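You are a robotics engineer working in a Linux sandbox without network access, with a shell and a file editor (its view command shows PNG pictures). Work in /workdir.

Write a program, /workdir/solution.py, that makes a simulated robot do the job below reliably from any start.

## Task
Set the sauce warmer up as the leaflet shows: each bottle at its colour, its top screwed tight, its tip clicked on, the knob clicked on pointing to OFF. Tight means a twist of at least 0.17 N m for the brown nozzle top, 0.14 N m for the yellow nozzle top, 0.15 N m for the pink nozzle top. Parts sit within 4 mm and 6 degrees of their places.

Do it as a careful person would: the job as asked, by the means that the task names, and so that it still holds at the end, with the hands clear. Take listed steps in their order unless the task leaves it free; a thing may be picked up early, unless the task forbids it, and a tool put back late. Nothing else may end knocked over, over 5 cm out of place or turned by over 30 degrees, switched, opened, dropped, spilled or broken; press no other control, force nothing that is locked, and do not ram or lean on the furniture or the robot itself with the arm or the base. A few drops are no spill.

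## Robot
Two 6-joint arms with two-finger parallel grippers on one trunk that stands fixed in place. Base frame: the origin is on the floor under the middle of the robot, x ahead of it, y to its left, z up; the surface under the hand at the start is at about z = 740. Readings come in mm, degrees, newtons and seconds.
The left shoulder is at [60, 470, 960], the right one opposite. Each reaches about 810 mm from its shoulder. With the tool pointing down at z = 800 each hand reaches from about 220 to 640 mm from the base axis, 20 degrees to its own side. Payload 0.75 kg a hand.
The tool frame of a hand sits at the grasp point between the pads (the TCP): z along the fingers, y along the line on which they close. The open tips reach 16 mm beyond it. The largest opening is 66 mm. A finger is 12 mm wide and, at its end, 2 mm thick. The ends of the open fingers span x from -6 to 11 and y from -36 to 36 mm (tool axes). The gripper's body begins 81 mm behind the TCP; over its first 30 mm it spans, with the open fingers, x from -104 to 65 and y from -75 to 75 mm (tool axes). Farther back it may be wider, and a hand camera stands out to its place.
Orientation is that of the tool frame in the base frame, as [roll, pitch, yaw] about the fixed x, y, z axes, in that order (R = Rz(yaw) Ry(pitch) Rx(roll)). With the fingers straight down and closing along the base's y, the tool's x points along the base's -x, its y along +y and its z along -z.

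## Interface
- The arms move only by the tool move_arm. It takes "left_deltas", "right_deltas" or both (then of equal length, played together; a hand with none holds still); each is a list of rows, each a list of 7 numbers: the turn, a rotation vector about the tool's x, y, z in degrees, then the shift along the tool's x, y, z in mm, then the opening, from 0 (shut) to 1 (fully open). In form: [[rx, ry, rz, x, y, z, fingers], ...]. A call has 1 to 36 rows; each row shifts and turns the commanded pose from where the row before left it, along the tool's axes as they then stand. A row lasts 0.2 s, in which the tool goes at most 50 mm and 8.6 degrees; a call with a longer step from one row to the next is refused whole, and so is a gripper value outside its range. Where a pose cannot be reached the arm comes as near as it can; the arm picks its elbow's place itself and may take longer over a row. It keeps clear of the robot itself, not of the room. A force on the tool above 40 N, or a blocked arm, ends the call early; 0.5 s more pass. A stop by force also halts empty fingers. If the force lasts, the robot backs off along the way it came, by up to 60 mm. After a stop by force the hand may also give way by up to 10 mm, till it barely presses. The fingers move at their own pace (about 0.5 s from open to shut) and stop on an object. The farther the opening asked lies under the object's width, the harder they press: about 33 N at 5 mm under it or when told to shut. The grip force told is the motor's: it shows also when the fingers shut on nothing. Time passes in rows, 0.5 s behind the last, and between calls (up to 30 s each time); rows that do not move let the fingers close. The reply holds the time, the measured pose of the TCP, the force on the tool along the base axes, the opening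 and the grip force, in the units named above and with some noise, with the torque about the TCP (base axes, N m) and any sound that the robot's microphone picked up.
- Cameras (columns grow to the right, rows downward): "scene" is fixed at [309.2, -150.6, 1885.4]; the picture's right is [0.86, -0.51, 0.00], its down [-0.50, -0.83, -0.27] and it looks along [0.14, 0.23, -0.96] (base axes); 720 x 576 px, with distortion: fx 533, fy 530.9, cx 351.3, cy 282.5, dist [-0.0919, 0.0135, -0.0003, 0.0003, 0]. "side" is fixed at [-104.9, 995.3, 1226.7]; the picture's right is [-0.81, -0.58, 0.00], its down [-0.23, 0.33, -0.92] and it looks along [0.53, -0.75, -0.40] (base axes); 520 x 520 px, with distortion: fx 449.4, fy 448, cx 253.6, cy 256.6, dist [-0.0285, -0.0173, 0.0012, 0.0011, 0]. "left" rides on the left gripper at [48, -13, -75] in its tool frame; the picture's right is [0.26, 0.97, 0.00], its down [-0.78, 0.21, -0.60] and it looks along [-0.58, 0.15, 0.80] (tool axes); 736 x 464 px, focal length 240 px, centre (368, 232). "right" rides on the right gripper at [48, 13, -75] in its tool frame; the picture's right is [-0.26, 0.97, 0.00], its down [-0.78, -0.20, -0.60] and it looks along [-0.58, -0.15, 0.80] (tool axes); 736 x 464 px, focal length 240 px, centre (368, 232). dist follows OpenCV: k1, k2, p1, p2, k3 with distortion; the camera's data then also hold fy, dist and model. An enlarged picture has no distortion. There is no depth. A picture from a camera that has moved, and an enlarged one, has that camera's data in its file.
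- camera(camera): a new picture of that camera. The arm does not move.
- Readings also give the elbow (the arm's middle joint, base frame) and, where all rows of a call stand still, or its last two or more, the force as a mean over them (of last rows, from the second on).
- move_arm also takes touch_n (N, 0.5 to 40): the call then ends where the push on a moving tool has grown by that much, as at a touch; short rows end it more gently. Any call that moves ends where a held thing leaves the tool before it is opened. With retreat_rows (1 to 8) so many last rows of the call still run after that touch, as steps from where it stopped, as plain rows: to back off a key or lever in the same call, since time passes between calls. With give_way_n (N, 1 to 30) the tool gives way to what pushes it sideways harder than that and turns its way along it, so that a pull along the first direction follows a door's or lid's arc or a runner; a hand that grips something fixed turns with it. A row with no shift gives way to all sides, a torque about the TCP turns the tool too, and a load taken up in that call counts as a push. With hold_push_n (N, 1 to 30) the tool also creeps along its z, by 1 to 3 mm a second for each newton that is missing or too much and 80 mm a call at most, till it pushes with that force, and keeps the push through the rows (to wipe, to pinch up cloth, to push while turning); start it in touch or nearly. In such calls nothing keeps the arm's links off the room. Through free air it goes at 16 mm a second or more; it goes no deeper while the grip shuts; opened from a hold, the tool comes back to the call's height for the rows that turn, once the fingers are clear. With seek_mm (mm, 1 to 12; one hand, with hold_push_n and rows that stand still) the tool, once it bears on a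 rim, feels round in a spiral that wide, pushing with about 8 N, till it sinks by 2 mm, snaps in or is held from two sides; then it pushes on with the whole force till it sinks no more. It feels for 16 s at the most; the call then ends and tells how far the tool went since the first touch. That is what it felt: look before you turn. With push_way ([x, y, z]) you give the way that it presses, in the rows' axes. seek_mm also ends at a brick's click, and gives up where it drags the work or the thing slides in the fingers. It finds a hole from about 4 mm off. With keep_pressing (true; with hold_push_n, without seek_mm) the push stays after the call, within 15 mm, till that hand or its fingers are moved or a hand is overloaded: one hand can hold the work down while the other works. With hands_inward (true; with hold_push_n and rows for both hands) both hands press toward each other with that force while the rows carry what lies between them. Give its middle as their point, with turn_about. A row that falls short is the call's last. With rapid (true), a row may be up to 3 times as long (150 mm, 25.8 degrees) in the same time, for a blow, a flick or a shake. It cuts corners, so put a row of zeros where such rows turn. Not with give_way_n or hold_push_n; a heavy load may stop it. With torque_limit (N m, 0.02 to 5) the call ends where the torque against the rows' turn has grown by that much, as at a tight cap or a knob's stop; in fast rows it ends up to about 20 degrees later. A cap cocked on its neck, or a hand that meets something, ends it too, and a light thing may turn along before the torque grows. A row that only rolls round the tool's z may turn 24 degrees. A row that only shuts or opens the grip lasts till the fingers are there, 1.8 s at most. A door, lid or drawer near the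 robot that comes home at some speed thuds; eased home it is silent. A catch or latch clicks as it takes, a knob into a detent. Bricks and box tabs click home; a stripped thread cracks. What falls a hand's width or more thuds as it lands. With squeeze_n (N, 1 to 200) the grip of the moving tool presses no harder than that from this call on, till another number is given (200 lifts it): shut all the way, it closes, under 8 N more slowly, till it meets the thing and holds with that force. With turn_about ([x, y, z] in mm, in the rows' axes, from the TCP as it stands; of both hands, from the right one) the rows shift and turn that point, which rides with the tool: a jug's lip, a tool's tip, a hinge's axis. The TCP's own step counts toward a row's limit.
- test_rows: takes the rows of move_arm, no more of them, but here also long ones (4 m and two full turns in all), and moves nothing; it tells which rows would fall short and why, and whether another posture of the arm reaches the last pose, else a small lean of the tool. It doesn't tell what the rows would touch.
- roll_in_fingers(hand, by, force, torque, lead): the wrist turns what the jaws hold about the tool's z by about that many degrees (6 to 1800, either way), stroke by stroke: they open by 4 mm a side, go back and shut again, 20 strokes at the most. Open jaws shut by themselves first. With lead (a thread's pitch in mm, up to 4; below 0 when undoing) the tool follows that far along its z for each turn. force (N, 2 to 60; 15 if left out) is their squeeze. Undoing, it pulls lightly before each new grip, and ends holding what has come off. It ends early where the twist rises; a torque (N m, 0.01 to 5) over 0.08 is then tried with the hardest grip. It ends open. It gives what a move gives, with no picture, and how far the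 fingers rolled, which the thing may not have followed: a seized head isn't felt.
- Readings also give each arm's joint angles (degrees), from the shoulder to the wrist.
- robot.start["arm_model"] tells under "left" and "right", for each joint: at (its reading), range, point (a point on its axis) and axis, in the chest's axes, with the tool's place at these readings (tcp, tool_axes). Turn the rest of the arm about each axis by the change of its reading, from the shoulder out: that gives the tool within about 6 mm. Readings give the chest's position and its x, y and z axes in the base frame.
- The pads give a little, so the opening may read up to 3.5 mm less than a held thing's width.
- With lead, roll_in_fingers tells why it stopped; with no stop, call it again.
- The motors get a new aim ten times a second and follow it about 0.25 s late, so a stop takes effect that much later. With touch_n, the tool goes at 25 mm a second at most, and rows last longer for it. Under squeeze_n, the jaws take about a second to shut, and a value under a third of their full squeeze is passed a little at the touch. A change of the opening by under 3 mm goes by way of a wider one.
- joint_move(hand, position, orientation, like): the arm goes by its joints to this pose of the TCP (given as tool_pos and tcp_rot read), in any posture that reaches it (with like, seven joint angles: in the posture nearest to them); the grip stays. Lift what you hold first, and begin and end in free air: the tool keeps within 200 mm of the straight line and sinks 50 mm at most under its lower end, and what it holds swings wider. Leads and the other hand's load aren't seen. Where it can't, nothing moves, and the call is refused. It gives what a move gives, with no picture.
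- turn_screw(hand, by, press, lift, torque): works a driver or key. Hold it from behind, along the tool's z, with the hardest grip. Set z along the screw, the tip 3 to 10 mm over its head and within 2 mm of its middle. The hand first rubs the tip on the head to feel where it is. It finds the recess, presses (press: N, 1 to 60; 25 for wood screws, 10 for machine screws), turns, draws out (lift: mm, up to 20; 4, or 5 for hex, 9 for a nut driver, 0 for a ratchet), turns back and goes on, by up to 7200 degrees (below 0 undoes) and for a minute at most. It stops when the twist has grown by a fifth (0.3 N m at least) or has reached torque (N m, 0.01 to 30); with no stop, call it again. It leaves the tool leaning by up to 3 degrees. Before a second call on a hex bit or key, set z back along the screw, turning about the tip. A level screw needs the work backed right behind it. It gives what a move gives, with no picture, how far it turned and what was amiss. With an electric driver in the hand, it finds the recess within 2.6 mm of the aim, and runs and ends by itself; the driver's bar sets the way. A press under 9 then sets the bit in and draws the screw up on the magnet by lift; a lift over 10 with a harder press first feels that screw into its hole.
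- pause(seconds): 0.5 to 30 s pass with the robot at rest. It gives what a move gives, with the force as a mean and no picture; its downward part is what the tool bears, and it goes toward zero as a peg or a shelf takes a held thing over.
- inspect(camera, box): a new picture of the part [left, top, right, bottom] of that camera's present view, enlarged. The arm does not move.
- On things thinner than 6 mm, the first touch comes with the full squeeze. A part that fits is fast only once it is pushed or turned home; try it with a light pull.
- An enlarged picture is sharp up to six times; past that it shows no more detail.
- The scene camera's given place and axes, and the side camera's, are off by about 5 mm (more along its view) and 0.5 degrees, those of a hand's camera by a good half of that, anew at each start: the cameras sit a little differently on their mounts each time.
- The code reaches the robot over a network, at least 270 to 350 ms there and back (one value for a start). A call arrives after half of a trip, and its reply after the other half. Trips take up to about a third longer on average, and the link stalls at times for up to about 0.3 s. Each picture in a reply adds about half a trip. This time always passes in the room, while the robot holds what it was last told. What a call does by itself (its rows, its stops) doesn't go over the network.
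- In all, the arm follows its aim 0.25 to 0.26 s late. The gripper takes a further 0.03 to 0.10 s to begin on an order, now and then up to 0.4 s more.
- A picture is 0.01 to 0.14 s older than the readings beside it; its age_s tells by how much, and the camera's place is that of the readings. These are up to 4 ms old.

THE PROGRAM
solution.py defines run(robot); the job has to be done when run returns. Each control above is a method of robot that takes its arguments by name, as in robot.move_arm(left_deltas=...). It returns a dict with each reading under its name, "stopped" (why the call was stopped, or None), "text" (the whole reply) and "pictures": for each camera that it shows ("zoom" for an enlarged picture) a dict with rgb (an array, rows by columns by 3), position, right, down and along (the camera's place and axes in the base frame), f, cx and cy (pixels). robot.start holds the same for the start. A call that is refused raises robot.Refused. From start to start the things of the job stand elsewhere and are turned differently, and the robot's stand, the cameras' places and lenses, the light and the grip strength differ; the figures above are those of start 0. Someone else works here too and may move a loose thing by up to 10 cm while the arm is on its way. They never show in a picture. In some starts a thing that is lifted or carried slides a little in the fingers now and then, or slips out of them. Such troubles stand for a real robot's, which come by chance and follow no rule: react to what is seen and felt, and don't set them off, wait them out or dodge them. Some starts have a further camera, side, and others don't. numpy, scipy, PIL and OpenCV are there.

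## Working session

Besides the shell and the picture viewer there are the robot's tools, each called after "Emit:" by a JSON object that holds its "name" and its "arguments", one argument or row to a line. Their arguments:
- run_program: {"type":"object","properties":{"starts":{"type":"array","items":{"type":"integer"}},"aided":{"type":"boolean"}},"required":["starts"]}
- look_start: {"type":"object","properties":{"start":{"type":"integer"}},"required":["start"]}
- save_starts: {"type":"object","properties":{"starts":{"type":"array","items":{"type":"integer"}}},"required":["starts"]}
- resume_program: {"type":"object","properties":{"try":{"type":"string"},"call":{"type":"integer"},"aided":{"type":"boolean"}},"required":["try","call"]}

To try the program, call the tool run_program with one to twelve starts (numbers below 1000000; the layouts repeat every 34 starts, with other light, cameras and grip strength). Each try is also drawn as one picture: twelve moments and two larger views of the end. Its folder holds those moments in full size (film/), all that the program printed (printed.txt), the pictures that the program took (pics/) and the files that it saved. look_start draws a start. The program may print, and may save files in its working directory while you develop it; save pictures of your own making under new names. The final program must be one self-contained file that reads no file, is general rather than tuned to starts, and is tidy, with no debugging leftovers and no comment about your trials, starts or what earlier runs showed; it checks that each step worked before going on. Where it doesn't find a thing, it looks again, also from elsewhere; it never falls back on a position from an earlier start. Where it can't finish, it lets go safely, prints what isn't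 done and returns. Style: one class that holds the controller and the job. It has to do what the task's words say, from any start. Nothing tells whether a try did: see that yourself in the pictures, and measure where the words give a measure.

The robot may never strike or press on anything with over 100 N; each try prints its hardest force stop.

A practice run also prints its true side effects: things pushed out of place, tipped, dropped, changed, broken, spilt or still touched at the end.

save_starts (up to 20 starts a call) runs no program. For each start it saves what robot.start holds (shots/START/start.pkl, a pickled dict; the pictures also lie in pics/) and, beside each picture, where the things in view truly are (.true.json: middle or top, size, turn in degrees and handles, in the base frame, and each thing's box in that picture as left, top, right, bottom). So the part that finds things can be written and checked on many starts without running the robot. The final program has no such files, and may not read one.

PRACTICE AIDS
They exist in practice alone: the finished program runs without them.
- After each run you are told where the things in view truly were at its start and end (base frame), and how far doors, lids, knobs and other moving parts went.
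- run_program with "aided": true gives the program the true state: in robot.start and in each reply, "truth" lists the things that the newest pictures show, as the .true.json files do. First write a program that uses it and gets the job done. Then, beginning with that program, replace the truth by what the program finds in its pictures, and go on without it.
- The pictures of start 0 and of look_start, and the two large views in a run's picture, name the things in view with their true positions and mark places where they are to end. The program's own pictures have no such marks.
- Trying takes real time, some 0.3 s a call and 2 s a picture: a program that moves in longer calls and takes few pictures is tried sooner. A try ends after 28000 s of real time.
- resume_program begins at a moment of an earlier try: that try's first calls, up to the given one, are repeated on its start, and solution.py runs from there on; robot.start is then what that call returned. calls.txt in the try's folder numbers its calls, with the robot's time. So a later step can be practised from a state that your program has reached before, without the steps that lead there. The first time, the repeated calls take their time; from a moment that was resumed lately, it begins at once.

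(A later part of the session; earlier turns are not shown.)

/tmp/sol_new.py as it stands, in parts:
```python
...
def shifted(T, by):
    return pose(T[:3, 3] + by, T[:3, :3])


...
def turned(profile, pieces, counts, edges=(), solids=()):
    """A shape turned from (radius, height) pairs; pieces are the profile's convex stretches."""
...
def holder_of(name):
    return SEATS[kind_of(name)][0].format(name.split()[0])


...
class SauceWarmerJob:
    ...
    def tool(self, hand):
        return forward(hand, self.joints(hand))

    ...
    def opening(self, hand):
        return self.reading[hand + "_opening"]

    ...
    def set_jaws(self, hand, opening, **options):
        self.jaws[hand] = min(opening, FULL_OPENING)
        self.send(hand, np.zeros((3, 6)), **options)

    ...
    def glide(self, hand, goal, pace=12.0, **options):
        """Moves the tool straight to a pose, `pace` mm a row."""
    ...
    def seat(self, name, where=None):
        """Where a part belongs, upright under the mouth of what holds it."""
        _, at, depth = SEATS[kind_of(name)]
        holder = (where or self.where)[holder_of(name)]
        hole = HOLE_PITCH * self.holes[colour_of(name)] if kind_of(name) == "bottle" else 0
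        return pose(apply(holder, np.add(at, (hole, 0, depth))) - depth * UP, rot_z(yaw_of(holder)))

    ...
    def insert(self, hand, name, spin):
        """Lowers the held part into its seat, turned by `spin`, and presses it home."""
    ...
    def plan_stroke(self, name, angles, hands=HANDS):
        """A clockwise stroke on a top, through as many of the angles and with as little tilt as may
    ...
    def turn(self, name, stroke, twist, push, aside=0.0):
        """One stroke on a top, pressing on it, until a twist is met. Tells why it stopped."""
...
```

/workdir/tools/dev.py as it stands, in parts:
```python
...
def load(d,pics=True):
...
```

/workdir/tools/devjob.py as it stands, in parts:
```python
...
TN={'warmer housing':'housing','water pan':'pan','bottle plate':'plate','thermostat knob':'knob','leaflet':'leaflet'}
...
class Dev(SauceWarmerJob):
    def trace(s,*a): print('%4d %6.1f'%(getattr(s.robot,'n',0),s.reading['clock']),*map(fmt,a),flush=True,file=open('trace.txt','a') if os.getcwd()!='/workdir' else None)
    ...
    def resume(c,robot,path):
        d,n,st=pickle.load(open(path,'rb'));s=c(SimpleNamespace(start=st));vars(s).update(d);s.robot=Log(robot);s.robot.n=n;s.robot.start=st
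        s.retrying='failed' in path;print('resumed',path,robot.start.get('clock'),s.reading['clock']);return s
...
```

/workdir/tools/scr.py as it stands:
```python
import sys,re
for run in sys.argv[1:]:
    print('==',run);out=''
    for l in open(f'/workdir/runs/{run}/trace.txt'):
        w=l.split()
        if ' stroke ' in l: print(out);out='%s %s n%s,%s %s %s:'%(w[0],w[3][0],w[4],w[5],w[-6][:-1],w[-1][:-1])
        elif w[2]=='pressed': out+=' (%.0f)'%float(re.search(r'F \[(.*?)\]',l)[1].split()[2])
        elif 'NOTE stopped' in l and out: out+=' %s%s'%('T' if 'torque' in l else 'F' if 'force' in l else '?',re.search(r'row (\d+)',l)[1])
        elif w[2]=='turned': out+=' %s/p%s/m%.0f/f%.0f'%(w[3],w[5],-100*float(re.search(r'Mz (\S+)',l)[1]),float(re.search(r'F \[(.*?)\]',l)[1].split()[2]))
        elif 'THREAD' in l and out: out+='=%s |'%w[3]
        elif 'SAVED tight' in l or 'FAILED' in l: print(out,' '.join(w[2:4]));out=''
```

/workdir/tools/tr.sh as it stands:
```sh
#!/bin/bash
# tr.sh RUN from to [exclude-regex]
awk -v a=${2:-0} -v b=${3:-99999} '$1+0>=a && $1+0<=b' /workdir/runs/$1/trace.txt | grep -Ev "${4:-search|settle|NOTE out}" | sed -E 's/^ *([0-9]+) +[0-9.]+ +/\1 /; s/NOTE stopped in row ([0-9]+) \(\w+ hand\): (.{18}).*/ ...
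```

Emit:
{"name": "run_program", "arguments": {
  "starts": [313,342,345,350,355,361]
}}

```text
start 313: the program ran to its end; ended at 1853 s after 832 calls; force stops 0; side effects: none; picture: runs/054_start313/film.png
truly, at the start (base frame, mm): warmer housing middle [511.0, 100.0, 788.0], turned -88.0 degrees; water pan middle [534.0, 427.0, 782.0], turned -98.0 degrees; bottle plate middle [322.0, 352.0, 757.0], turned -73.0 degrees; brown squeeze bottle middle [727.0, -245.0, 814.0], turned -160.0 degrees; yellow squeeze bottle middle [381.0, -102.0, 814.0], turned 5.0 degrees; pink squeeze bottle middle [617.0, -216.0, 814.0], turned -154.0 degrees; brown nozzle top middle [508.0, -154.0, 761.0], turned -94.0 degrees; brown tip cap middle [379.0, -330.0, 749.0], turned -22.0 degrees; yellow nozzle top middle [371.0, -231.0, 761.0], turned 136.0 degrees; yellow tip cap middle [605.0, -299.0, 749.0], turned -85.0 degrees; pink nozzle top middle [531.0, -221.0, 761.0], turned -76.0 degrees; pink tip cap middle [578.0, -120.0, 749.0], turned 52.0 degrees; thermostat knob middle [332.0, -30.0, 753.0], turned 74.0 degrees; leaflet middle [711.0, 83.0, 873.0], turned -90.0 degrees
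truly, at the end (base frame, mm): warmer housing middle [511.0, 100.0, 788.0], turned -88.0 degrees; water pan middle [515.0, 132.0, 802.0], turned 92.0 degrees; bottle plate middle [516.0, 134.0, 851.0], turned -88.0 degrees; brown squeeze bottle middle [513.0, 204.0, 838.0], turned 51.0 degrees; yellow squeeze bottle middle [515.0, 133.0, 838.0], turned 55.0 degrees; pink squeeze bottle middle [519.0, 63.0, 838.0], turned 150.0 degrees; brown nozzle top middle [513.0, 204.0, 921.0], turned 27.0 degrees; brown tip cap middle [513.0, 204.0, 942.0], turned 57.0 degrees; yellow nozzle top middle [515.0, 133.0, 921.0], turned -83.0 degrees; yellow tip cap middle [515.0, 133.0, 942.0], turned 7.0 degrees; pink nozzle top middle [519.0, 63.0, 921.0], turned -42.0 degrees; pink tip cap middle [519.0, 63.0, 942.0], turned 101.0 degrees; thermostat knob middle [520.0, -19.0, 840.0], turned -88.0 degrees
Trouble: the pink bottle isn't where it was.
fitted 12 real 1822 cpu 144

start 342: the program ran to its end; ended at 940 s after 446 calls; force stops 0; side effects: none; picture: runs/054_start342/film.png
truly, at the start (base frame, mm): warmer housing middle [503.0, 149.0, 788.0], turned -89.0 degrees; water pan middle [620.0, 504.0, 782.0], turned 10.0 degrees; bottle plate middle [377.0, 462.0, 757.0], turned -120.0 degrees; brown squeeze bottle middle [469.0, -367.0, 814.0], turned -119.0 degrees; yellow squeeze bottle middle [496.0, -60.0, 814.0], turned 151.0 degrees; pink squeeze bottle middle [692.0, -158.0, 814.0], turned 136.0 degrees; brown nozzle top middle [291.0, -45.0, 761.0], turned -87.0 degrees; brown tip cap middle [496.0, -251.0, 749.0], turned -54.0 degrees; yellow nozzle top middle [497.0, -187.0, 761.0], turned -96.0 degrees; yellow tip cap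 middle [401.0, -249.0, 749.0], turned -172.0 degrees; pink nozzle top middle [307.0, -175.0, 761.0], turned 139.0 degrees; pink tip cap middle [348.0, -29.0, 749.0], turned 154.0 degrees; thermostat knob middle [365.0, 47.0, 753.0], turned -80.0 degrees; leaflet middle [703.0, 158.0, 873.0], turned -94.0 degrees
truly, at the end (base frame, mm): warmer housing middle [503.0, 149.0, 788.0], turned -89.0 degrees; water pan middle [507.0, 180.0, 802.0], turned -89.0 degrees; bottle plate middle [506.0, 179.0, 851.0], turned -89.0 degrees; brown squeeze bottle middle [247.0, 236.0, 766.0], turned 41.0 degrees; yellow squeeze bottle middle [507.0, 179.0, 838.0], turned 137.0 degrees; pink squeeze bottle middle [508.0, 108.0, 838.0], turned 168.0 degrees; brown nozzle top middle [301.0, 173.0, 766.0], turned 41.0 degrees; brown tip cap middle [496.0, -251.0, 749.0], turned -54.0 degrees; yellow nozzle top middle [497.0, -187.0, 761.0], turned -96.0 degrees; yellow tip cap middle [401.0, -249.0, 749.0], turned -172.0 degrees; pink nozzle top middle [307.0, -175.0, 761.0], turned 139.0 degrees; pink tip cap middle [348.0, -29.0, 749.0], turned 154.0 degrees; thermostat knob middle [365.0, 47.0, 753.0], turned -80.0 degrees
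Trouble: the brown top doesn't get tight.
Trouble: the fingers missed the brown top.
Trouble: the fingers missed the brown top.
Trouble: the fingers missed the brown top.
Trouble: the fingers missed the brown top.
Trouble: the fingers missed the brown top.
Not done: the brown top isn't tight.
Not done: the yellow top isn't fitted.
Not done: the pink top isn't fitted.
Not done: the brown tip isn't fitted.
Not done: the yellow tip isn't fitted.
Not done: the pink tip isn't fitted.
Not done: the knob isn't fitted.
fitted 6 real 870 cpu 110

start 345: the program ran to its end; ended at 1546 s after 676 calls; force stops 0; side effects: none; picture: runs/054_start345/film.png
truly, at the start (base frame, mm): warmer housing middle [437.0, 103.0, 788.0], turned -98.0 degrees; water pan middle [596.0, 457.0, 782.0], turned -45.0 degrees; bottle plate middle [407.0, 450.0, 757.0], turned -86.0 degrees; brown squeeze bottle middle [560.0, -301.0, 814.0], turned 57.0 degrees; yellow squeeze bottle middle [465.0, -111.0, 814.0], turned -116.0 degrees; pink squeeze bottle middle [553.0, -210.0, 814.0], turned 99.0 degrees; brown nozzle top middle [270.0, -3.0, 761.0], turned -58.0 degrees; brown tip cap middle [308.0, -181.0, 749.0], turned -63.0 degrees; yellow nozzle top middle [403.0, -248.0, 761.0], turned -85.0 degrees; yellow tip cap middle [418.0, -421.0, 749.0], turned -120.0 degrees; pink nozzle top middle [375.0, -176.0, 761.0], turned 99.0 degrees; pink tip cap middle [303.0, 69.0, 749.0], turned 120.0 degrees; thermostat knob middle [288.0, -72.0, 753.0], turned 172.0 degrees; leaflet middle [664.0, 83.0, 873.0], turned -93.0 degrees
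truly, at the end (base frame, mm): warmer housing middle [437.0, 103.0, 788.0], turned -98.0 degrees; water pan middle [445.0, 133.0, 802.0], turned -98.0 degrees; bottle plate middle [444.0, 132.0, 851.0], turned -98.0 degrees; brown squeeze bottle middle [454.0, 204.0, 838.0], turned 163.0 degrees; yellow squeeze bottle middle [445.0, 133.0, 838.0], turned 29.0 degrees; pink squeeze bottle middle [434.0, 61.0, 838.0], turned -2.0 degrees; brown nozzle top middle [454.0, 204.0, 921.0], turned 34.0 degrees; brown tip cap middle [454.0, 204.0, 942.0], turned -101.0 degrees; yellow nozzle top middle [445.0, 133.0, 921.0], turned -15.0 degrees; yellow tip cap middle [445.0, 133.0, 942.0], turned -112.0 degrees; pink nozzle top middle [434.0, 61.0, 921.0], turned -121.0 degrees; pink tip cap middle [434.0, 61.0, 942.0], turned 112.0 degrees; thermostat knob middle [426.0, -16.0, 840.0], turned -98.0 degrees
fitted 12 real 1559 cpu 133

start 350: the program ran to its end; ended at 1894 s after 916 calls; force stops 1, the hardest at 40 N; side effects: none; picture: runs/054_start350/film.png
truly, at the start (base frame, mm): warmer housing middle [470.0, 40.0, 788.0], turned -90.0 degrees; water pan middle [536.0, 371.0, 782.0], turned -97.0 degrees; bottle plate middle [348.0, 344.0, 757.0], turned -101.0 degrees; brown squeeze bottle middle [583.0, -344.0, 814.0], turned 144.0 degrees; yellow squeeze bottle middle [529.0, -193.0, 814.0], turned 172.0 degrees; pink squeeze bottle middle [640.0, -256.0, 814.0], turned -124.0 degrees; brown nozzle top middle [317.0, -82.0, 761.0], turned -63.0 degrees; brown tip cap middle [299.0, -399.0, 749.0], turned -76.0 degrees; yellow nozzle top middle [380.0, -293.0, 761.0], turned 63.0 degrees; yellow tip cap middle [366.0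, -225.0, 749.0], turned 61.0 degrees; pink nozzle top middle [396.0, -380.0, 761.0], turned 154.0 degrees; pink tip cap middle [592.0, 39.0, 749.0], turned -109.0 degrees; thermostat knob middle [376.0, -153.0, 753.0], turned -2.0 degrees; leaflet middle [726.0, 101.0, 873.0], turned -89.0 degrees
truly, at the end (base frame, mm): warmer housing middle [469.0, 52.0, 788.0], turned -80.0 degrees; water pan middle [468.0, 84.0, 802.0], turned -80.0 degrees; bottle plate middle [468.0, 84.0, 851.0], turned -80.0 degrees; brown squeeze bottle middle [457.0, 154.0, 838.0], turned -45.0 degrees; yellow squeeze bottle middle [467.0, 85.0, 838.0], turned 48.0 degrees; pink squeeze bottle middle [480.0, 14.0, 838.0], turned -70.0 degrees; brown nozzle top middle [457.0, 154.0, 921.0], turned 46.0 degrees; brown tip cap middle [457.0, 154.0, 942.0], turned 10.0 degrees; yellow nozzle top middle [467.0, 85.0, 921.0], turned -136.0 degrees; yellow tip cap middle [467.0, 85.0, 942.0], turned 119.0 degrees; pink nozzle top middle [480.0, 14.0, 921.0], turned -60.0 degrees; pink tip cap middle [480.0, 14.0, 942.0], turned -69.0 degrees; thermostat knob middle [496.0, -64.0, 840.0], turned -80.0 degrees
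Not done: the warmer isn't quite back where it stood.
fitted 12 real 1776 cpu 135

start 355: the program ran to its end; ended at 1763 s after 798 calls; force stops 0; side effects: none; picture: runs/054_start355/film.png
truly, at the start (base frame, mm): warmer housing middle [544.0, 157.0, 788.0], turned -95.0 degrees; water pan middle [600.0, 501.0, 782.0], turned 102.0 degrees; bottle plate middle [436.0, 483.0, 757.0], turned -105.0 degrees; brown squeeze bottle middle [671.0, -321.0, 814.0], turned 158.0 degrees; yellow squeeze bottle middle [669.0, -122.0, 814.0], turned -174.0 degrees; pink squeeze bottle middle [640.0, -222.0, 814.0], turned 0.0 degrees; brown nozzle top middle [591.0, -73.0, 761.0], turned 125.0 degrees; brown tip cap middle [302.0, -303.0, 749.0], turned 108.0 degrees; yellow nozzle top middle [508.0, -216.0, 761.0], turned 74.0 degrees; yellow tip cap middle [510.0, -155.0, 749.0], turned 31.0 degrees; pink nozzle top middle [436.0, -234.0, 761.0], turned 171.0 degrees; pink tip cap middle [332.0, -82.0, 749.0], turned 119.0 degrees; thermostat knob middle [329.0, 46.0, 753.0], turned 129.0 degrees
truly, at the end (base frame, mm): warmer housing middle [544.0, 157.0, 788.0], turned -95.0 degrees; water pan middle [551.0, 190.0, 802.0], turned 85.0 degrees; bottle plate middle [551.0, 191.0, 851.0], turned -95.0 degrees; brown squeeze bottle middle [556.0, 261.0, 838.0], turned -46.0 degrees; yellow squeeze bottle middle [551.0, 190.0, 838.0], turned 39.0 degrees; pink squeeze bottle middle [545.0, 121.0, 838.0], turned 32.0 degrees; brown nozzle top middle [556.0, 261.0, 921.0], turned -82.0 degrees; brown tip cap middle [556.0, 261.0, 942.0], turned -122.0 degrees; yellow nozzle top middle [551.0, 190.0, 921.0], turned -44.0 degrees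; yellow tip cap middle [551.0, 190.0, 942.0], turned 70.0 degrees; pink nozzle top middle [545.0, 121.0, 921.0], turned -75.0 degrees; pink tip cap middle [545.0, 121.0, 942.0], turned 144.0 degrees; thermostat knob middle [538.0, 38.0, 840.0], turned -95.0 degrees
fitted 12 real 1750 cpu 133

start 361: the program ran to its end; ended at 1511 s after 668 calls; force stops 0; side effects: none; picture: runs/054_start361/film.png
truly, at the start (base frame, mm): warmer housing middle [496.0, 221.0, 788.0], turned -94.0 degrees; water pan middle [573.0, 574.0, 782.0], turned 78.0 degrees; bottle plate middle [380.0, 565.0, 757.0], turned -111.0 degrees; brown squeeze bottle middle [626.0, -211.0, 814.0], turned -60.0 degrees; yellow squeeze bottle middle [528.0, -36.0, 814.0], turned -143.0 degrees; pink squeeze bottle middle [607.0, -119.0, 814.0], turned 75.0 degrees; brown nozzle top middle [381.0, 19.0, 761.0], turned 67.0 degrees; brown tip cap middle [256.0, 196.0, 749.0], turned -37.0 degrees; yellow nozzle top middle [396.0, -97.0, 761.0], turned 61.0 degrees; yellow tip cap middle [295.0, -84.0, 749.0], turned 130.0 degrees; pink nozzle top middle [354.0, -296.0, 761.0], turned 178.0 degrees; pink tip cap middle [505.0, -186.0, 749.0], turned -27.0 degrees; thermostat knob middle [296.0, 96.0, 753.0], turned -9.0 degrees; leaflet middle [693.0, 194.0, 873.0], turned -90.0 degrees
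truly, at the end (base frame, mm): warmer housing middle [496.0, 221.0, 788.0], turned -94.0 degrees; water pan middle [504.0, 253.0, 802.0], turned -94.0 degrees; bottle plate middle [505.0, 254.0, 851.0], turned -94.0 degrees; brown squeeze bottle middle [509.0, 324.0, 838.0], turned 50.0 degrees; yellow squeeze bottle middle [504.0, 253.0, 838.0], turned 152.0 degrees; pink squeeze bottle middle [500.0, 185.0, 839.0], turned -102.0 degrees; brown nozzle top middle [509.0, 324.0, 921.0], turned -153.0 degrees; brown tip cap middle [509.0, 324.0, 942.0], turned 124.0 degrees; yellow nozzle top middle [504.0, 253.0, 921.0], turned -95.0 degrees; yellow tip cap middle [504.0, 253.0, 942.0], turned 171.0 degrees; pink nozzle top middle [500.0, 185.0, 921.0], turned -50.0 degrees; pink tip cap middle [500.0, 185.0, 942.0], turned -31.0 degrees; thermostat knob middle [494.0, 102.0, 840.0], turned -93.0 degrees
fitted 12 real 1487 cpu 132
```

```bash
cd /workdir; grep -H "FAILED\|LOST\|CLINGS\|crack" runs/054_*/trace.txt | cut -c1-250; grep -h " fingers " runs/054_*/trace.txt | awk '{print $5}' | xargs; python3 tools/scr.py $(cd runs; ls -d 054_*) | sed -E 's/ \([0-9]+\) [0-9]+\/p5\/\S*//g; s/ [0-9]+\/p([0-9]+)\S*/ p\1/g' | grep -v '^$' | cut -c1-200
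```

```text
runs/054_start313/trace.txt: 467 1082.1 FAILED look_at_seat:50 < insert:130 < place:236 < assemble:358 < work:394 the pink bottle isn't where it was
runs/054_start342/trace.txt: 306  689.1 FAILED screw:329 < assemble:361 < work:394 the brown top doesn't get tight
runs/054_start342/trace.txt: 335  739.2 FAILED turn:278 < screw:314 < assemble:361 < work:394 the fingers missed the brown top
runs/054_start342/trace.txt: 361  785.9 FAILED turn:278 < screw:314 < assemble:361 < work:394 the fingers missed the brown top
runs/054_start342/trace.txt: 388  833.5 FAILED turn:278 < screw:314 < assemble:361 < work:394 the fingers missed the brown top
runs/054_start342/trace.txt: 415  881.5 FAILED turn:278 < screw:314 < assemble:361 < work:394 the fingers missed the brown top
runs/054_start342/trace.txt: 441  927.7 FAILED turn:278 < screw:314 < assemble:361 < work:394 the fingers missed the brown top
0.87 0.89 0.89 0.89 < < < < < 0.89 0.89 0.88 0.90 0.89 0.89 0.89 0.88
== 054_start313
246 l n36,11 t0.0 t0.0: (21) p11 (20) T4 p12 (25) T3 p12 (20) T8 p12 SAVED tight
355 l n22,11 t4.0 t4.0: (15) T8 p11 (14) T7 p11 (18) T3 p11 SAVED tight
 FAILED look_at_seat:50
514 l n16,11 t30.0 t16.0: (26) T5 p11 (17) p11 (29) T3 p12 (20) T4 p12 SAVED tight
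== 054_start342
243 l n36,11 t0.0 t0.0: (24) T8 p11 (18) T7 p11 (21) T3 p11 FAILED screw:329
326 l n36,11 t0.0 t0.0: FAILED turn:278
355 l n36,11 t0.0 t0.0: FAILED turn:278
381 l n36,11 t0.0 t0.0: FAILED turn:278
408 l n36,11 t0.0 t0.0: FAILED turn:278
435 l n36,11 t0.0 t0.0: FAILED turn:278
== 054_start345
246 l n36,11 t0.0 t0.0: (23) p11 (28) T3 p12 (23) T3 p12 (18) p12 (24) T4 p12 SAVED tight
362 l n36,11 t0.0 t0.0: (18) T8 p11 (19) p11 (24) T3 p12 (28) T3 p12 SAVED tight
454 l n36,11 t0.0 t0.0: (19) T3 p11 (26) T3 p11 (16) T3 p11 SAVED tight
== 054_start350
398 l n36,11 t0.0 t0.0: (23) T10 p11 (28) T3 p11 (24) T6 p11 SAVED tight
502 l n36,11 t0.0 t0.0: (17) T3 p11 (20) T6 p11 (20) T4 p11 SAVED tight
597 l n14,11 t30.0 t22.0: (20) T7 p11 (26) T4 p11 (15) T3 p11 SAVED tight
== 054_start355
275 l n36,11 t0.0 t0.0: (24) T5 p11 (20) p11 (21) T4 p12 (25) T3 p12 SAVED tight
400 l n36,11 t0.0 t0.0: (16) p11 (22) T3 p12 (30) T3 p12 (22) T3 p12 SAVED tight
517 l n14,11 t12.0 t8.0: (21) p11 (24) T6 p12 (25) T3 p12 (16) T9 p12 SAVED tight
== 054_start361
234 l n36,11 t0.0 t0.0: (20) T8 p11 (18) p11 (19) T5 p12 (19) p12 (23) T6 p12 SAVED tight
349 l n36,11 t0.0 t0.0: (24) T7 p11 (23) T3 p11 (29) T3 p11 SAVED tight
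460 l n36,11 t0.0 t0.0: (23) T4 p11 (24) p11 (21) T3 p12 (27) T7 p12 SAVED tight
```

```bash
cd /workdir && tools/tr.sh 054_start342 270 336 "search|NOTE out" | cut -c1-150; cat tools/moves.py | head -30; ls runs/054_start342/fits | grep jpg | sed -n '/029/,/033/p' | head -20
```

```text
271 pressed <509.5 249.0 923.0 y-66.2 t0.1> F [-4.8 2.9 11.9] Mz 0.000 op 38.60
272 turned 840 push 5 [ 0.5 -0.2  0.7] <509.3 248.7 921.7 y14.5 t0.1> F [-5.1 1.2 10.5] Mz -0.141 op 38.60
278 settle [-1.5 0.7 -8.4] [0.56 0.78 0.16]
279 settle [-0.96 -0.63 1.06] [-0.14 -0.01 0.23]
281 pressed <508.4 246.0 918.6 y174.2 t2.0> F [14.5 7.6 23.8] Mz 0.064 op 38.40
282 STOP 8 the torque grew by
282 turned 868 push 11 [-0.2 -3.4 -2.8] <508.6 245.4 918.2 y147.7 t2.4> F [6.5 -2.2 4.4] Mz 0.098 op 38.40
286 settle [0.75 0.00 0.65] [-0.11 -0.16 0.02]
288 pressed <510.5 253.0 919.5 y173.3 t2.4> F [-8.2 -10.2 17.8] Mz -0.071 op 38.40
289 STOP 7 the torque grew by
289 turned 892 push 11 [ 1.5  4.1 -1.3] <510.3 253.0 919.7 y148.8 t2.4> F [4.6 -2.9 4.0] Mz 0.004 op 38.40
293 settle [0.33 -0.41 0.51] [0.09 0.01 -0.21]
295 pressed <505.3 245.0 919.5 y174.8 t2.2> F [11.0 9.7 20.7] Mz 0.043 op 38.60
296 STOP 3 the torque grew by
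296 turned 900 push 11 [-3.  -3.6 -1.5] <505.8 245.3 919.4 y168.7 t2.3> F [7.5 -3.2 5.9] Mz -0.006 op 38.60
302 measure brown top 0.23 1.00 <508.3 247.8 900.8 y-89.6 t0.9> [-2.0 -0.2 0.7] 
304 measure brown top 0.17 1.00 <512.3 245.5 900.1 y-89.6 t0.2> [2.0 -2.5 -0.1] 
305 NOTE heard: thud, thud
306 measure brown top 0.13 1.00 <511.4 248.2 900.8 y-89.6 t0.1> [1.16 0.15 0.69] 
306 FAILED screw:329 < assemble:361 < work:394 the brown top doesn't get tight
306 SAVED failed306
311 measure housing 0.89 0.31 <504.9 145.9 740.5 y-89.5 t0.2> [0.18 0.42 0.48] 
313 measure plate 0.83 0.60 <508.9 176.1 835.7 y-89.5 t0.1> [-0.1 -3.9 0.1] 
314 measure brown top 0.42 1.00 <494.9 250.9 896.1 y-89.5 t0.7> [-13.3 3.8 -5.5] 
315 measure brown top 0.30 1.00 <496.5 251.7 898.5 y-89.4 t11.2> [-1.0 4.7 -2.0] 
316 measure brown top 0.16 0.94 <500.2 243.2 900.6 y-89.0 t11.8> [-2.8 5.6 0.1] 
317 measure brown top 0.18 0.92 <516.3 240.4 901.1 y-90.1 t12.0> [2.5 2.7 0.6] 
318 measure brown top 0.16 0.94 <517.9 247.7 901.3 y-89.5 t10.2> [-1.22 0.49 0.76] 
319 measure brown top 0.18 0.91 <520.6 254.2 900.7 y-89.1 t10.2> [7.0 -2.4 0.2] 
320 measure brown top 0.18 0.95 <500.4 257.7 899.9 y-90.0 t11.3> [-2.4 1.3 -0.6] 
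320 lean brown top [-12.9 4.1]
322 measure plate 0.80 0.57 <508.4 176.5 835.5 y-89.6 t0.1> [-0.6 -3.5 0.0] 
323 measure yellow bottle 0.91 0.81 <509.6 176.4 764.1 y-89.6 t0.1> [1.22 -0.20 -0.44] 
323 lean yellow bottle [1.07 -0.24]
325 measure plate 0.82 0.42 <508.6 176.5 835.4 y-89.6 t0.1> [-0.4 -3.5 -0.1] 
326 measure pink bottle 0.88 0.80 <510.2 105.0 764.0 y-89.6 t0.1> [1.07 -0.48 -0.35] 
326 lean pink bottle [0.78 -0.28]
326 stroke left 36 11 <0.0 0.0 21.7 y23.4 t0.0> <-0.0 -0.0 21.7 y-96.6 t0.0>
329 measure brown top 0.17 1.00 <512.1 245.7 901.7 y-89.6 t0.6> [1.8 -2.3 0.1] 
331 settle [-0.9 0.0 -2.6] [-0.04 -0.05 -0.20]
332 settle [-0.2 -0.8 2.2] [-0.07 0.01 0.08]
333 settle [1.02 0.95 0.24] [-0.13 -0.16 0.31]
334 settle [0.41 1.33 -0.38] [-0.03 0.05 0.12]
335 FAILED turn:278 < screw:314 < assemble:361 < work:394 the fingers missed the brown top
335 SAVED failed335
"""when things truly moved (aided runs): moves.py RUN offset names..."""
import sys; sys.path.insert(0,'/workdir/tools')
from devjob import *
run,off=sys.argv[1],int(sys.argv[2]);last={}
for i,(n,k,r) in enumerate(x for x in load('/workdir/runs/'+run,False) if x[0]!='note'):
    for t in r.get('truth') or []:
        m=TN.get(t['name'])
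        if m in sys.argv[3:]:
            v=np.r_[t['centre'],t['tilt']]
            if m not in last or abs(v-last[m][0]).max()>2.5: print(i+off,'(after %s)'%(last[m][1] if m in last else ''),m,t['centre'],t['tilt']);last[m]=[v,i+off]
            last[m][1]=i+off
```

View /workdir/runs/054_start342/film.png

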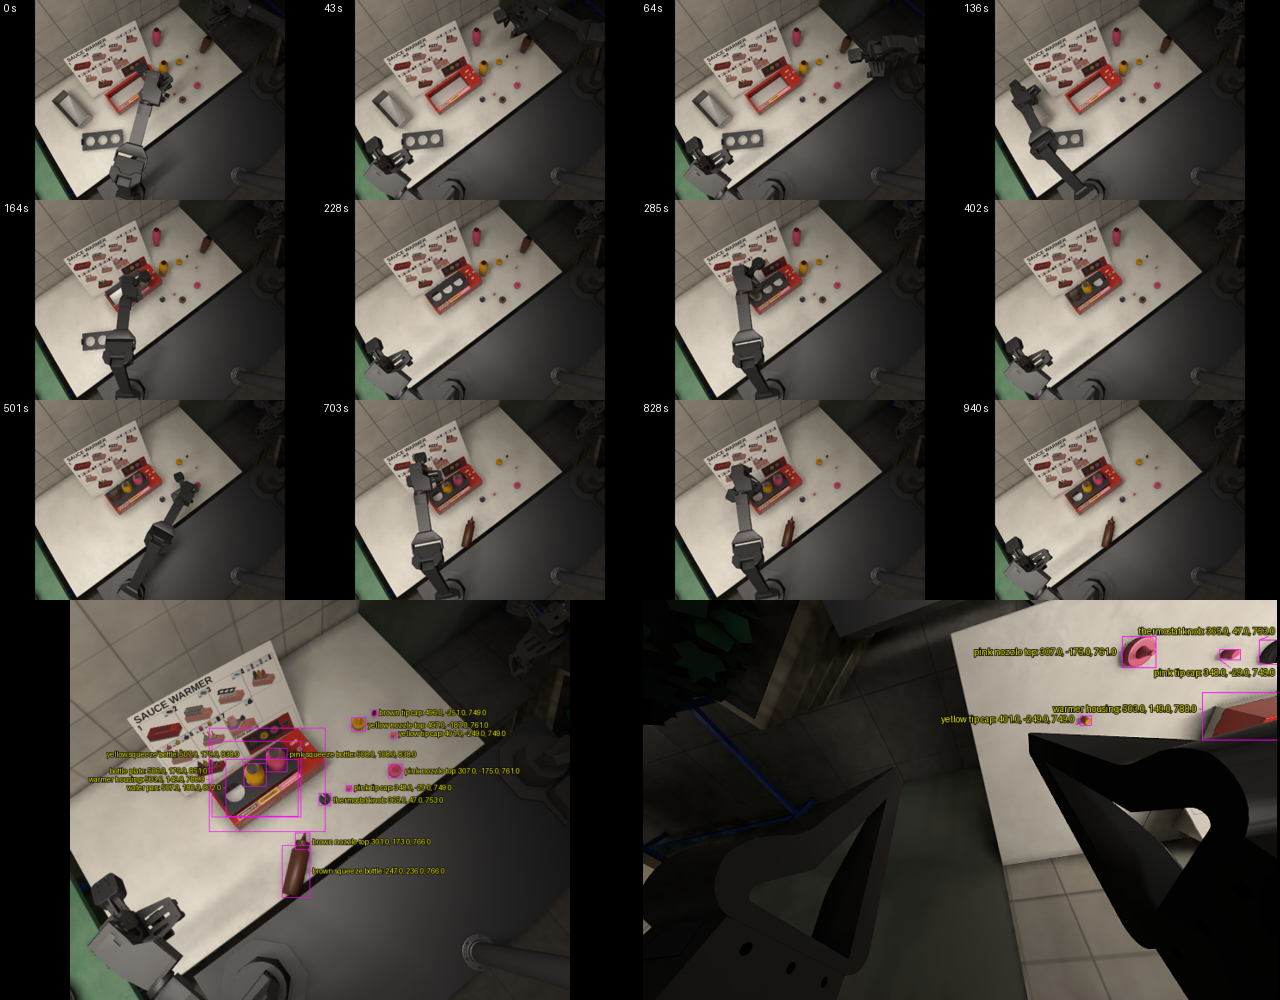

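```bash
cd /workdir && python3 - <<'EOF'
import sys; sys.path.insert(0,'tools')
from dev import *
L=[x for x in load('runs/054_start342',pics=False) if x[0]!='note']
for i in range(281,307):
    n,k,r=L[i];d=k.get('left_deltas')
    print(i,n,len(d) if d else '',round(d[-1][6]*66,1) if d else '',r['clock'],'op',r['left_opening'],r['left_gripper_force'],r['left_tool_pos'],r['left_wrist_force'],(r['stopped'] or '')[:40])
import cv2
im=np.hstack([cv2.resize(cv2.imread('runs/054_start342/fits/%04d_brown_top.jpg'%k),None,fx=.7,fy=.7) for k in (302,304)]);cv2.imwrite('/tmp/v342.png',im)
EOF
```

```text
281 move_arm 8 0.0 637.9 op 38.4 28.7 [506.8, 250.3, 918.3] [14.5, 7.6, 23.8] 
282 move_arm 10 0.0 642.1 op 38.4 29.0 [506.9, 249.7, 917.8] [6.5, -2.2, 4.4] stopped in row 8 (left hand): the torque
283 joint_move   643.1 op 38.4 28.3 [506.8, 249.8, 917.9] [7.7, -4.0, 3.2] 
284 move_arm 3 52.0 644.6 op 52.3 0.1 [506.6, 249.5, 917.8] [4.1, -1.2, 0.5] 
285 move_arm 10 52.0 647.5 op 52.3 0.1 [506.8, 253.1, 921.7] [3.8, -1.5, -3.4] 
286 move_arm 3 52.0 648.9 op 52.3 0.1 [506.7, 253.1, 920.5] [14.6, -6.7, 0.9] 
287 move_arm 3 0.0 650.5 op 38.6 28.9 [506.5, 253.3, 920.4] [14.9, -7.8, 2.3] 
288 move_arm 8 0.0 652.9 op 38.4 28.8 [509.4, 257.1, 920.2] [-8.2, -10.2, 17.8] 
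289 move_arm 10 0.0 657.1 op 38.4 29.2 [509.2, 257.1, 920.4] [4.6, -2.9, 4.0] stopped in row 7 (left hand): the torque
290 joint_move   658.1 op 38.4 28.8 [509.2, 257.1, 920.5] [-2.5, 1.4, 0.1] 
291 move_arm 3 52.0 659.8 op 52.6 0.1 [509.4, 257.6, 920.6] [3.2, -1.3, -0.5] 
292 move_arm 9 52.0 662.4 op 52.6 0.1 [507.2, 254.0, 922.9] [-8.2, 3.2, -1.9] 
293 move_arm 3 52.0 663.8 op 52.6 0.1 [507.1, 253.5, 920.6] [-3.5, 2.0, 0.8] 
294 move_arm 3 0.0 665.5 op 38.6 28.7 [506.8, 253.5, 920.5] [-10.3, 6.1, 0.3] 
295 move_arm 8 0.0 668.0 op 38.6 28.7 [503.7, 249.3, 919.2] [11.0, 9.7, 20.7] 
296 move_arm 10 0.0 669.6 op 38.6 28.6 [504.2, 249.6, 919.1] [7.5, -3.2, 5.9] stopped in row 3 (left hand): the torque
297 joint_move   670.8 op 38.6 28.0 [504.2, 249.6, 919.3] [5.3, -3.2, 3.0] 
298 move_arm 3 52.0 672.4 op 52.6 0.0 [504.4, 250.0, 919.4] [4.9, -2.4, 0.3] 
299 move_arm 5 52.0 674.3 op 52.6 0.1 [506.9, 252.6, 922.2] [-2.3, 1.2, -6.1] 
300 move_arm 11 52.0 677.3 op 52.6 0.1 [505.7, 252.6, 985.3] [-0.1, 0.3, -7.8] 
301 move_arm 3 66.0 678.9 op 65.5 0.0 [505.8, 252.7, 986.1] [3.9, -2.2, -4.0] Traceback (most recent call last):
  File "<stdin>", line 6, in <module>
KeyError: 'clock'
```

View /tmp/v342.png

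```text
The path /tmp/v342.png does not exist. Please provide a valid path.
```

```bash
cd /workdir && python3 - <<'EOF'
import cv2,numpy as np
im=np.hstack([cv2.resize(cv2.imread('runs/054_start342/fits/%04d_brown_top.jpg'%k),(560,353)) for k in (302,304)]);cv2.imwrite('/tmp/v342.png',im)
EOF
```

```text
(no output)
```

View /tmp/v342.png

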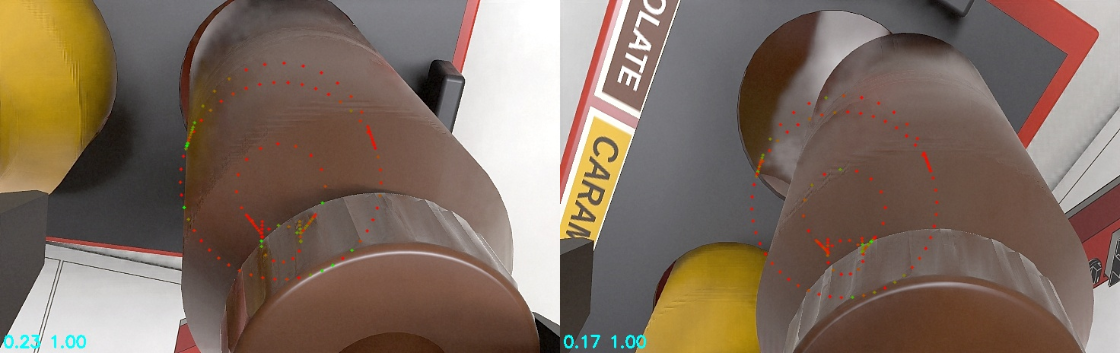

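```bash
cd /workdir && cat > tools/t5.py <<'EOF'
import sys; sys.path.insert(0,'/workdir/tools')
from devjob import *
import traceback
def begin(robot,st):
    j=Dev.resume(robot,'/workdir/runs/'+st);j.reading=robot.start;j.aim['left']=None;j.jaws['left']=0 if j.opening('left')<45 else 52
    j.name=list(j.turned)[0];j.where[j.name]=shifted(j.seat(j.name),-THREAD_DEPTH*UP);return j
def show(j,tag):
    T={TN.get(t['name']):t for t in j.robot.camera(camera='left').get('truth',[])};t=T.get(j.name,{})
    j.trace('SHOW',tag,j.tool('left'),np.array(j.reading['left_wrist_force']),'op',j.opening('left'),t.get('centre'),t.get('tilt'),t.get('yaw'),T.get(holder_of(j.name),{}).get('yaw'))
EOF
cat > solution.py <<'EOF'
import sys; sys.path.insert(0,'/workdir/tools')
from t5 import *
def run(robot):
    j=begin(robot,'054_start342/state_brown_top.pkl');h='left';T=j.tool(h)
    show(j,'start');j.set_jaws(h,52);show(j,'open')
    j.glide(h,shifted(T,15*UP),5);show(j,'up15')
    j.glide(h,T,5);show(j,'back')
    for d in (3,6,9):
        j.glide(h,shifted(T,-d*UP),3);show(j,'down%d'%d)
    j.glide(h,shifted(T,15*UP),5);show(j,'up15')
EOF
```

```text
(no output)
```

Emit:
{"name": "resume_program", "arguments": {
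  "try": "054_start342",
  "call": 297,
  "aided": true
}}

```text
start 342: the program ran to its end; ended at 689 s after 16 calls; force stops 0; side effects: none; picture: runs/055_start342/film.png
truly, at the start (base frame, mm): warmer housing middle [503.0, 149.0, 788.0], turned -89.0 degrees; water pan middle [620.0, 504.0, 782.0], turned 10.0 degrees; bottle plate middle [377.0, 462.0, 757.0], turned -120.0 degrees; brown squeeze bottle middle [469.0, -367.0, 814.0], turned -119.0 degrees; yellow squeeze bottle middle [496.0, -60.0, 814.0], turned 151.0 degrees; pink squeeze bottle middle [692.0, -158.0, 814.0], turned 136.0 degrees; brown nozzle top middle [291.0, -45.0, 761.0], turned -87.0 degrees; brown tip cap middle [496.0, -251.0, 749.0], turned -54.0 degrees; yellow nozzle top middle [497.0, -187.0, 761.0], turned -96.0 degrees; yellow tip cap middle [401.0, -249.0, 749.0], turned -172.0 degrees; pink nozzle top middle [307.0, -175.0, 761.0], turned 139.0 degrees; pink tip cap middle [348.0, -29.0, 749.0], turned 154.0 degrees; thermostat knob middle [365.0, 47.0, 753.0], turned -80.0 degrees; leaflet middle [703.0, 158.0, 873.0], turned -94.0 degrees
truly, at the end (base frame, mm): warmer housing middle [503.0, 149.0, 788.0], turned -89.0 degrees; water pan middle [507.0, 180.0, 802.0], turned -89.0 degrees; bottle plate middle [506.0, 179.0, 851.0], turned -89.0 degrees; brown squeeze bottle middle [505.0, 249.0, 838.0], turned 71.0 degrees; yellow squeeze bottle middle [507.0, 179.0, 838.0], turned 137.0 degrees; pink squeeze bottle middle [508.0, 108.0, 838.0], turned 168.0 degrees; brown nozzle top middle [505.0, 249.0, 921.0], turned 43.0 degrees; brown tip cap middle [496.0, -251.0, 749.0], turned -54.0 degrees; yellow nozzle top middle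 [497.0, -187.0, 761.0], turned -96.0 degrees; yellow tip cap middle [401.0, -249.0, 749.0], turned -172.0 degrees; pink nozzle top middle [307.0, -175.0, 761.0], turned 139.0 degrees; pink tip cap middle [348.0, -29.0, 749.0], turned 154.0 degrees; thermostat knob middle [365.0, 47.0, 753.0], turned -80.0 degrees; leaflet middle [703.0, 158.0, 873.0], turned -94.0 degrees
resumed /workdir/runs/054_start342/state_brown_top.pkl 670.8 526.0
```

```bash
cd /workdir && grep -E "SHOW|heard" runs/055_*/trace.txt | cut -c12-170
```

```text
 SHOW start <506.1 245.0 919.7 y169.0 t2.3> [5.0 -2.7 1.8] op 38.60 [505.0, 248.0, 921.0] 1 46.00 73.00
 SHOW open <506.2 245.6 919.9 y169.0 t2.1> [4.5 -2.7 0.9] op 52.60 [505.0, 255.0, 922.0] 3 44.00 71.00
 SHOW up15 <505.2 245.7 935.0 y169.2 t2.1> [0.7 0.8 -6.3] op 52.60 [505.0, 255.0, 937.0] 2 44.00 71.00
 SHOW back <506.5 244.7 922.0 y169.0 t2.3> [1.2 -0.5 3.8] op 52.60 [506.0, 254.0, 924.0] 2 44.00 71.00
 SHOW down3 <507.3 244.4 919.4 y169.0 t2.3> [1.7 -0.9 4.6] op 52.60 [505.0, 249.0, 921.0] 0 43.00 71.00
 SHOW down6 <507.0 244.5 915.9 y169.0 t2.3> [2.2 -0.9 3.9] op 52.60 [505.0, 249.0, 921.0] 0 43.00 71.00
 SHOW down9 <506.8 244.6 912.9 y169.1 t2.3> [1.7 -0.3 4.8] op 52.60 [505.0, 249.0, 921.0] 0 43.00 71.00
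 SHOW up15 <505.1 244.8 935.6 y168.9 t2.4> [0.6 -0.7 -5.4] op 52.60 [505.0, 249.0, 921.0] 0 43.00 71.00
```

```bash
cd /workdir && cat > solution.py <<'EOF'
import sys; sys.path.insert(0,'/workdir/tools')
from t5 import *
def run(robot):
    j=begin(robot,'054_start342/state_brown_top.pkl');h='left';T=j.tool(h)
    show(j,'start');j.glide(h,shifted(T,-4*UP),5);show(j,'preload');j.set_jaws(h,52);show(j,'open')
    j.glide(h,shifted(T,15*UP),5);show(j,'up15')
    short=j.plan_stroke(j.name,SHORT_STROKE,[h]);j.where[j.name][:2,3]=508.8,248.8;j.turned[j.name]=900*DEG
    oj=j.set_jaws
    def sj(hand,o,**k):
        oj(hand,o,**k)
        if o: show(j,'opened')
    j.set_jaws=sj
    for k in range(30): j.turn(j.name,short,0.25,11,-0.73*(-1)**k)
    j.glide(h,shifted(T,-5*UP),5);j.glide(h,shifted(T,15*UP),5)
EOF
```

```text
(no output)
```

Emit:
{"name": "resume_program", "arguments": {
  "try": "054_start342",
  "call": 297,
  "aided": true
}}

```text
start 342: the program ran to its end; ended at 1096 s after 284 calls; force stops 0; side effects: none; picture: runs/056_start342/film.png
truly, at the start (base frame, mm): warmer housing middle [503.0, 149.0, 788.0], turned -89.0 degrees; water pan middle [620.0, 504.0, 782.0], turned 10.0 degrees; bottle plate middle [377.0, 462.0, 757.0], turned -120.0 degrees; brown squeeze bottle middle [469.0, -367.0, 814.0], turned -119.0 degrees; yellow squeeze bottle middle [496.0, -60.0, 814.0], turned 151.0 degrees; pink squeeze bottle middle [692.0, -158.0, 814.0], turned 136.0 degrees; brown nozzle top middle [291.0, -45.0, 761.0], turned -87.0 degrees; brown tip cap middle [496.0, -251.0, 749.0], turned -54.0 degrees; yellow nozzle top middle [497.0, -187.0, 761.0], turned -96.0 degrees; yellow tip cap middle [401.0, -249.0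, 749.0], turned -172.0 degrees; pink nozzle top middle [307.0, -175.0, 761.0], turned 139.0 degrees; pink tip cap middle [348.0, -29.0, 749.0], turned 154.0 degrees; thermostat knob middle [365.0, 47.0, 753.0], turned -80.0 degrees; leaflet middle [703.0, 158.0, 873.0], turned -94.0 degrees
truly, at the end (base frame, mm): warmer housing middle [503.0, 149.0, 788.0], turned -89.0 degrees; water pan middle [509.0, 182.0, 802.0], turned -89.0 degrees; bottle plate middle [510.0, 183.0, 851.0], turned -89.0 degrees; brown squeeze bottle middle [508.0, 254.0, 839.0], turned 55.0 degrees; yellow squeeze bottle middle [509.0, 182.0, 838.0], turned 140.0 degrees; pink squeeze bottle middle [510.0, 111.0, 838.0], turned 172.0 degrees; brown nozzle top middle [508.0, 252.0, 922.0], turned 28.0 degrees; brown tip cap middle [496.0, -251.0, 749.0], turned -54.0 degrees; yellow nozzle top middle [497.0, -187.0, 761.0], turned -96.0 degrees; yellow tip cap middle [401.0, -249.0, 749.0], turned -172.0 degrees; pink nozzle top middle [307.0, -175.0, 761.0], turned 139.0 degrees; pink tip cap middle [348.0, -29.0, 749.0], turned 154.0 degrees; thermostat knob middle [365.0, 47.0, 753.0], turned -80.0 degrees; leaflet middle [703.0, 158.0, 873.0], turned -94.0 degrees
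resumed /workdir/runs/054_start342/state_brown_top.pkl 670.8 526.0
```

```bash
cd /workdir && grep -E "SHOW|heard" runs/056_*/trace.txt | cut -c12-170 | head -4;  grep -E "SHOW opened|THREAD|heard" runs/056_*/trace.txt | sed -E 's/.*SHOW opened.*\] ([0-9]+) .*/o\1/; s/.*THREAD (\S+) .*\] ([0-9]+) .*/b\2(\1)/' | xargs
```

```text
 SHOW start <506.1 245.0 919.7 y169.0 t2.3> [5.0 -2.7 1.8] op 38.60 [505.0, 248.0, 921.0] 1 46.00 73.00
 SHOW preload <507.5 245.2 919.4 y169.1 t2.4> [4.3 -1.5 10.3] op 38.60 [506.0, 248.0, 921.0] 0 46.00 73.00
 SHOW open <507.1 245.5 918.5 y169.1 t2.4> [2.0 -0.1 5.0] op 52.60 [507.0, 248.0, 921.0] 0 46.00 73.00
 SHOW up15 <505.2 245.7 935.4 y168.9 t2.3> [0.2 0.7 -7.1] op 52.60 [507.0, 248.0, 921.0] 0 46.00 73.00
o0 b0(0) o0 b0(0) o0 b0(0) o0 b0(0) o0 b0(0) o0 b0(0) o0 b0(0) o0 b0(0) o0 b0(0) o0 b0(0) o3 b5(1) o0 b0(0) o0 b0(1) o0 b0(0) o0 b0(0) o0 b0(0) o0 b0(0) o0 b0(0) o0 b0(0) o0 b0(0) o0 b0(0) o0 b0(0) o0 b0(0) o0 b0(0) o0 b0(0) o1 b1(0) o0 b0(0) o0 b0(0) o0 b0(0) o0 b0(0)
```

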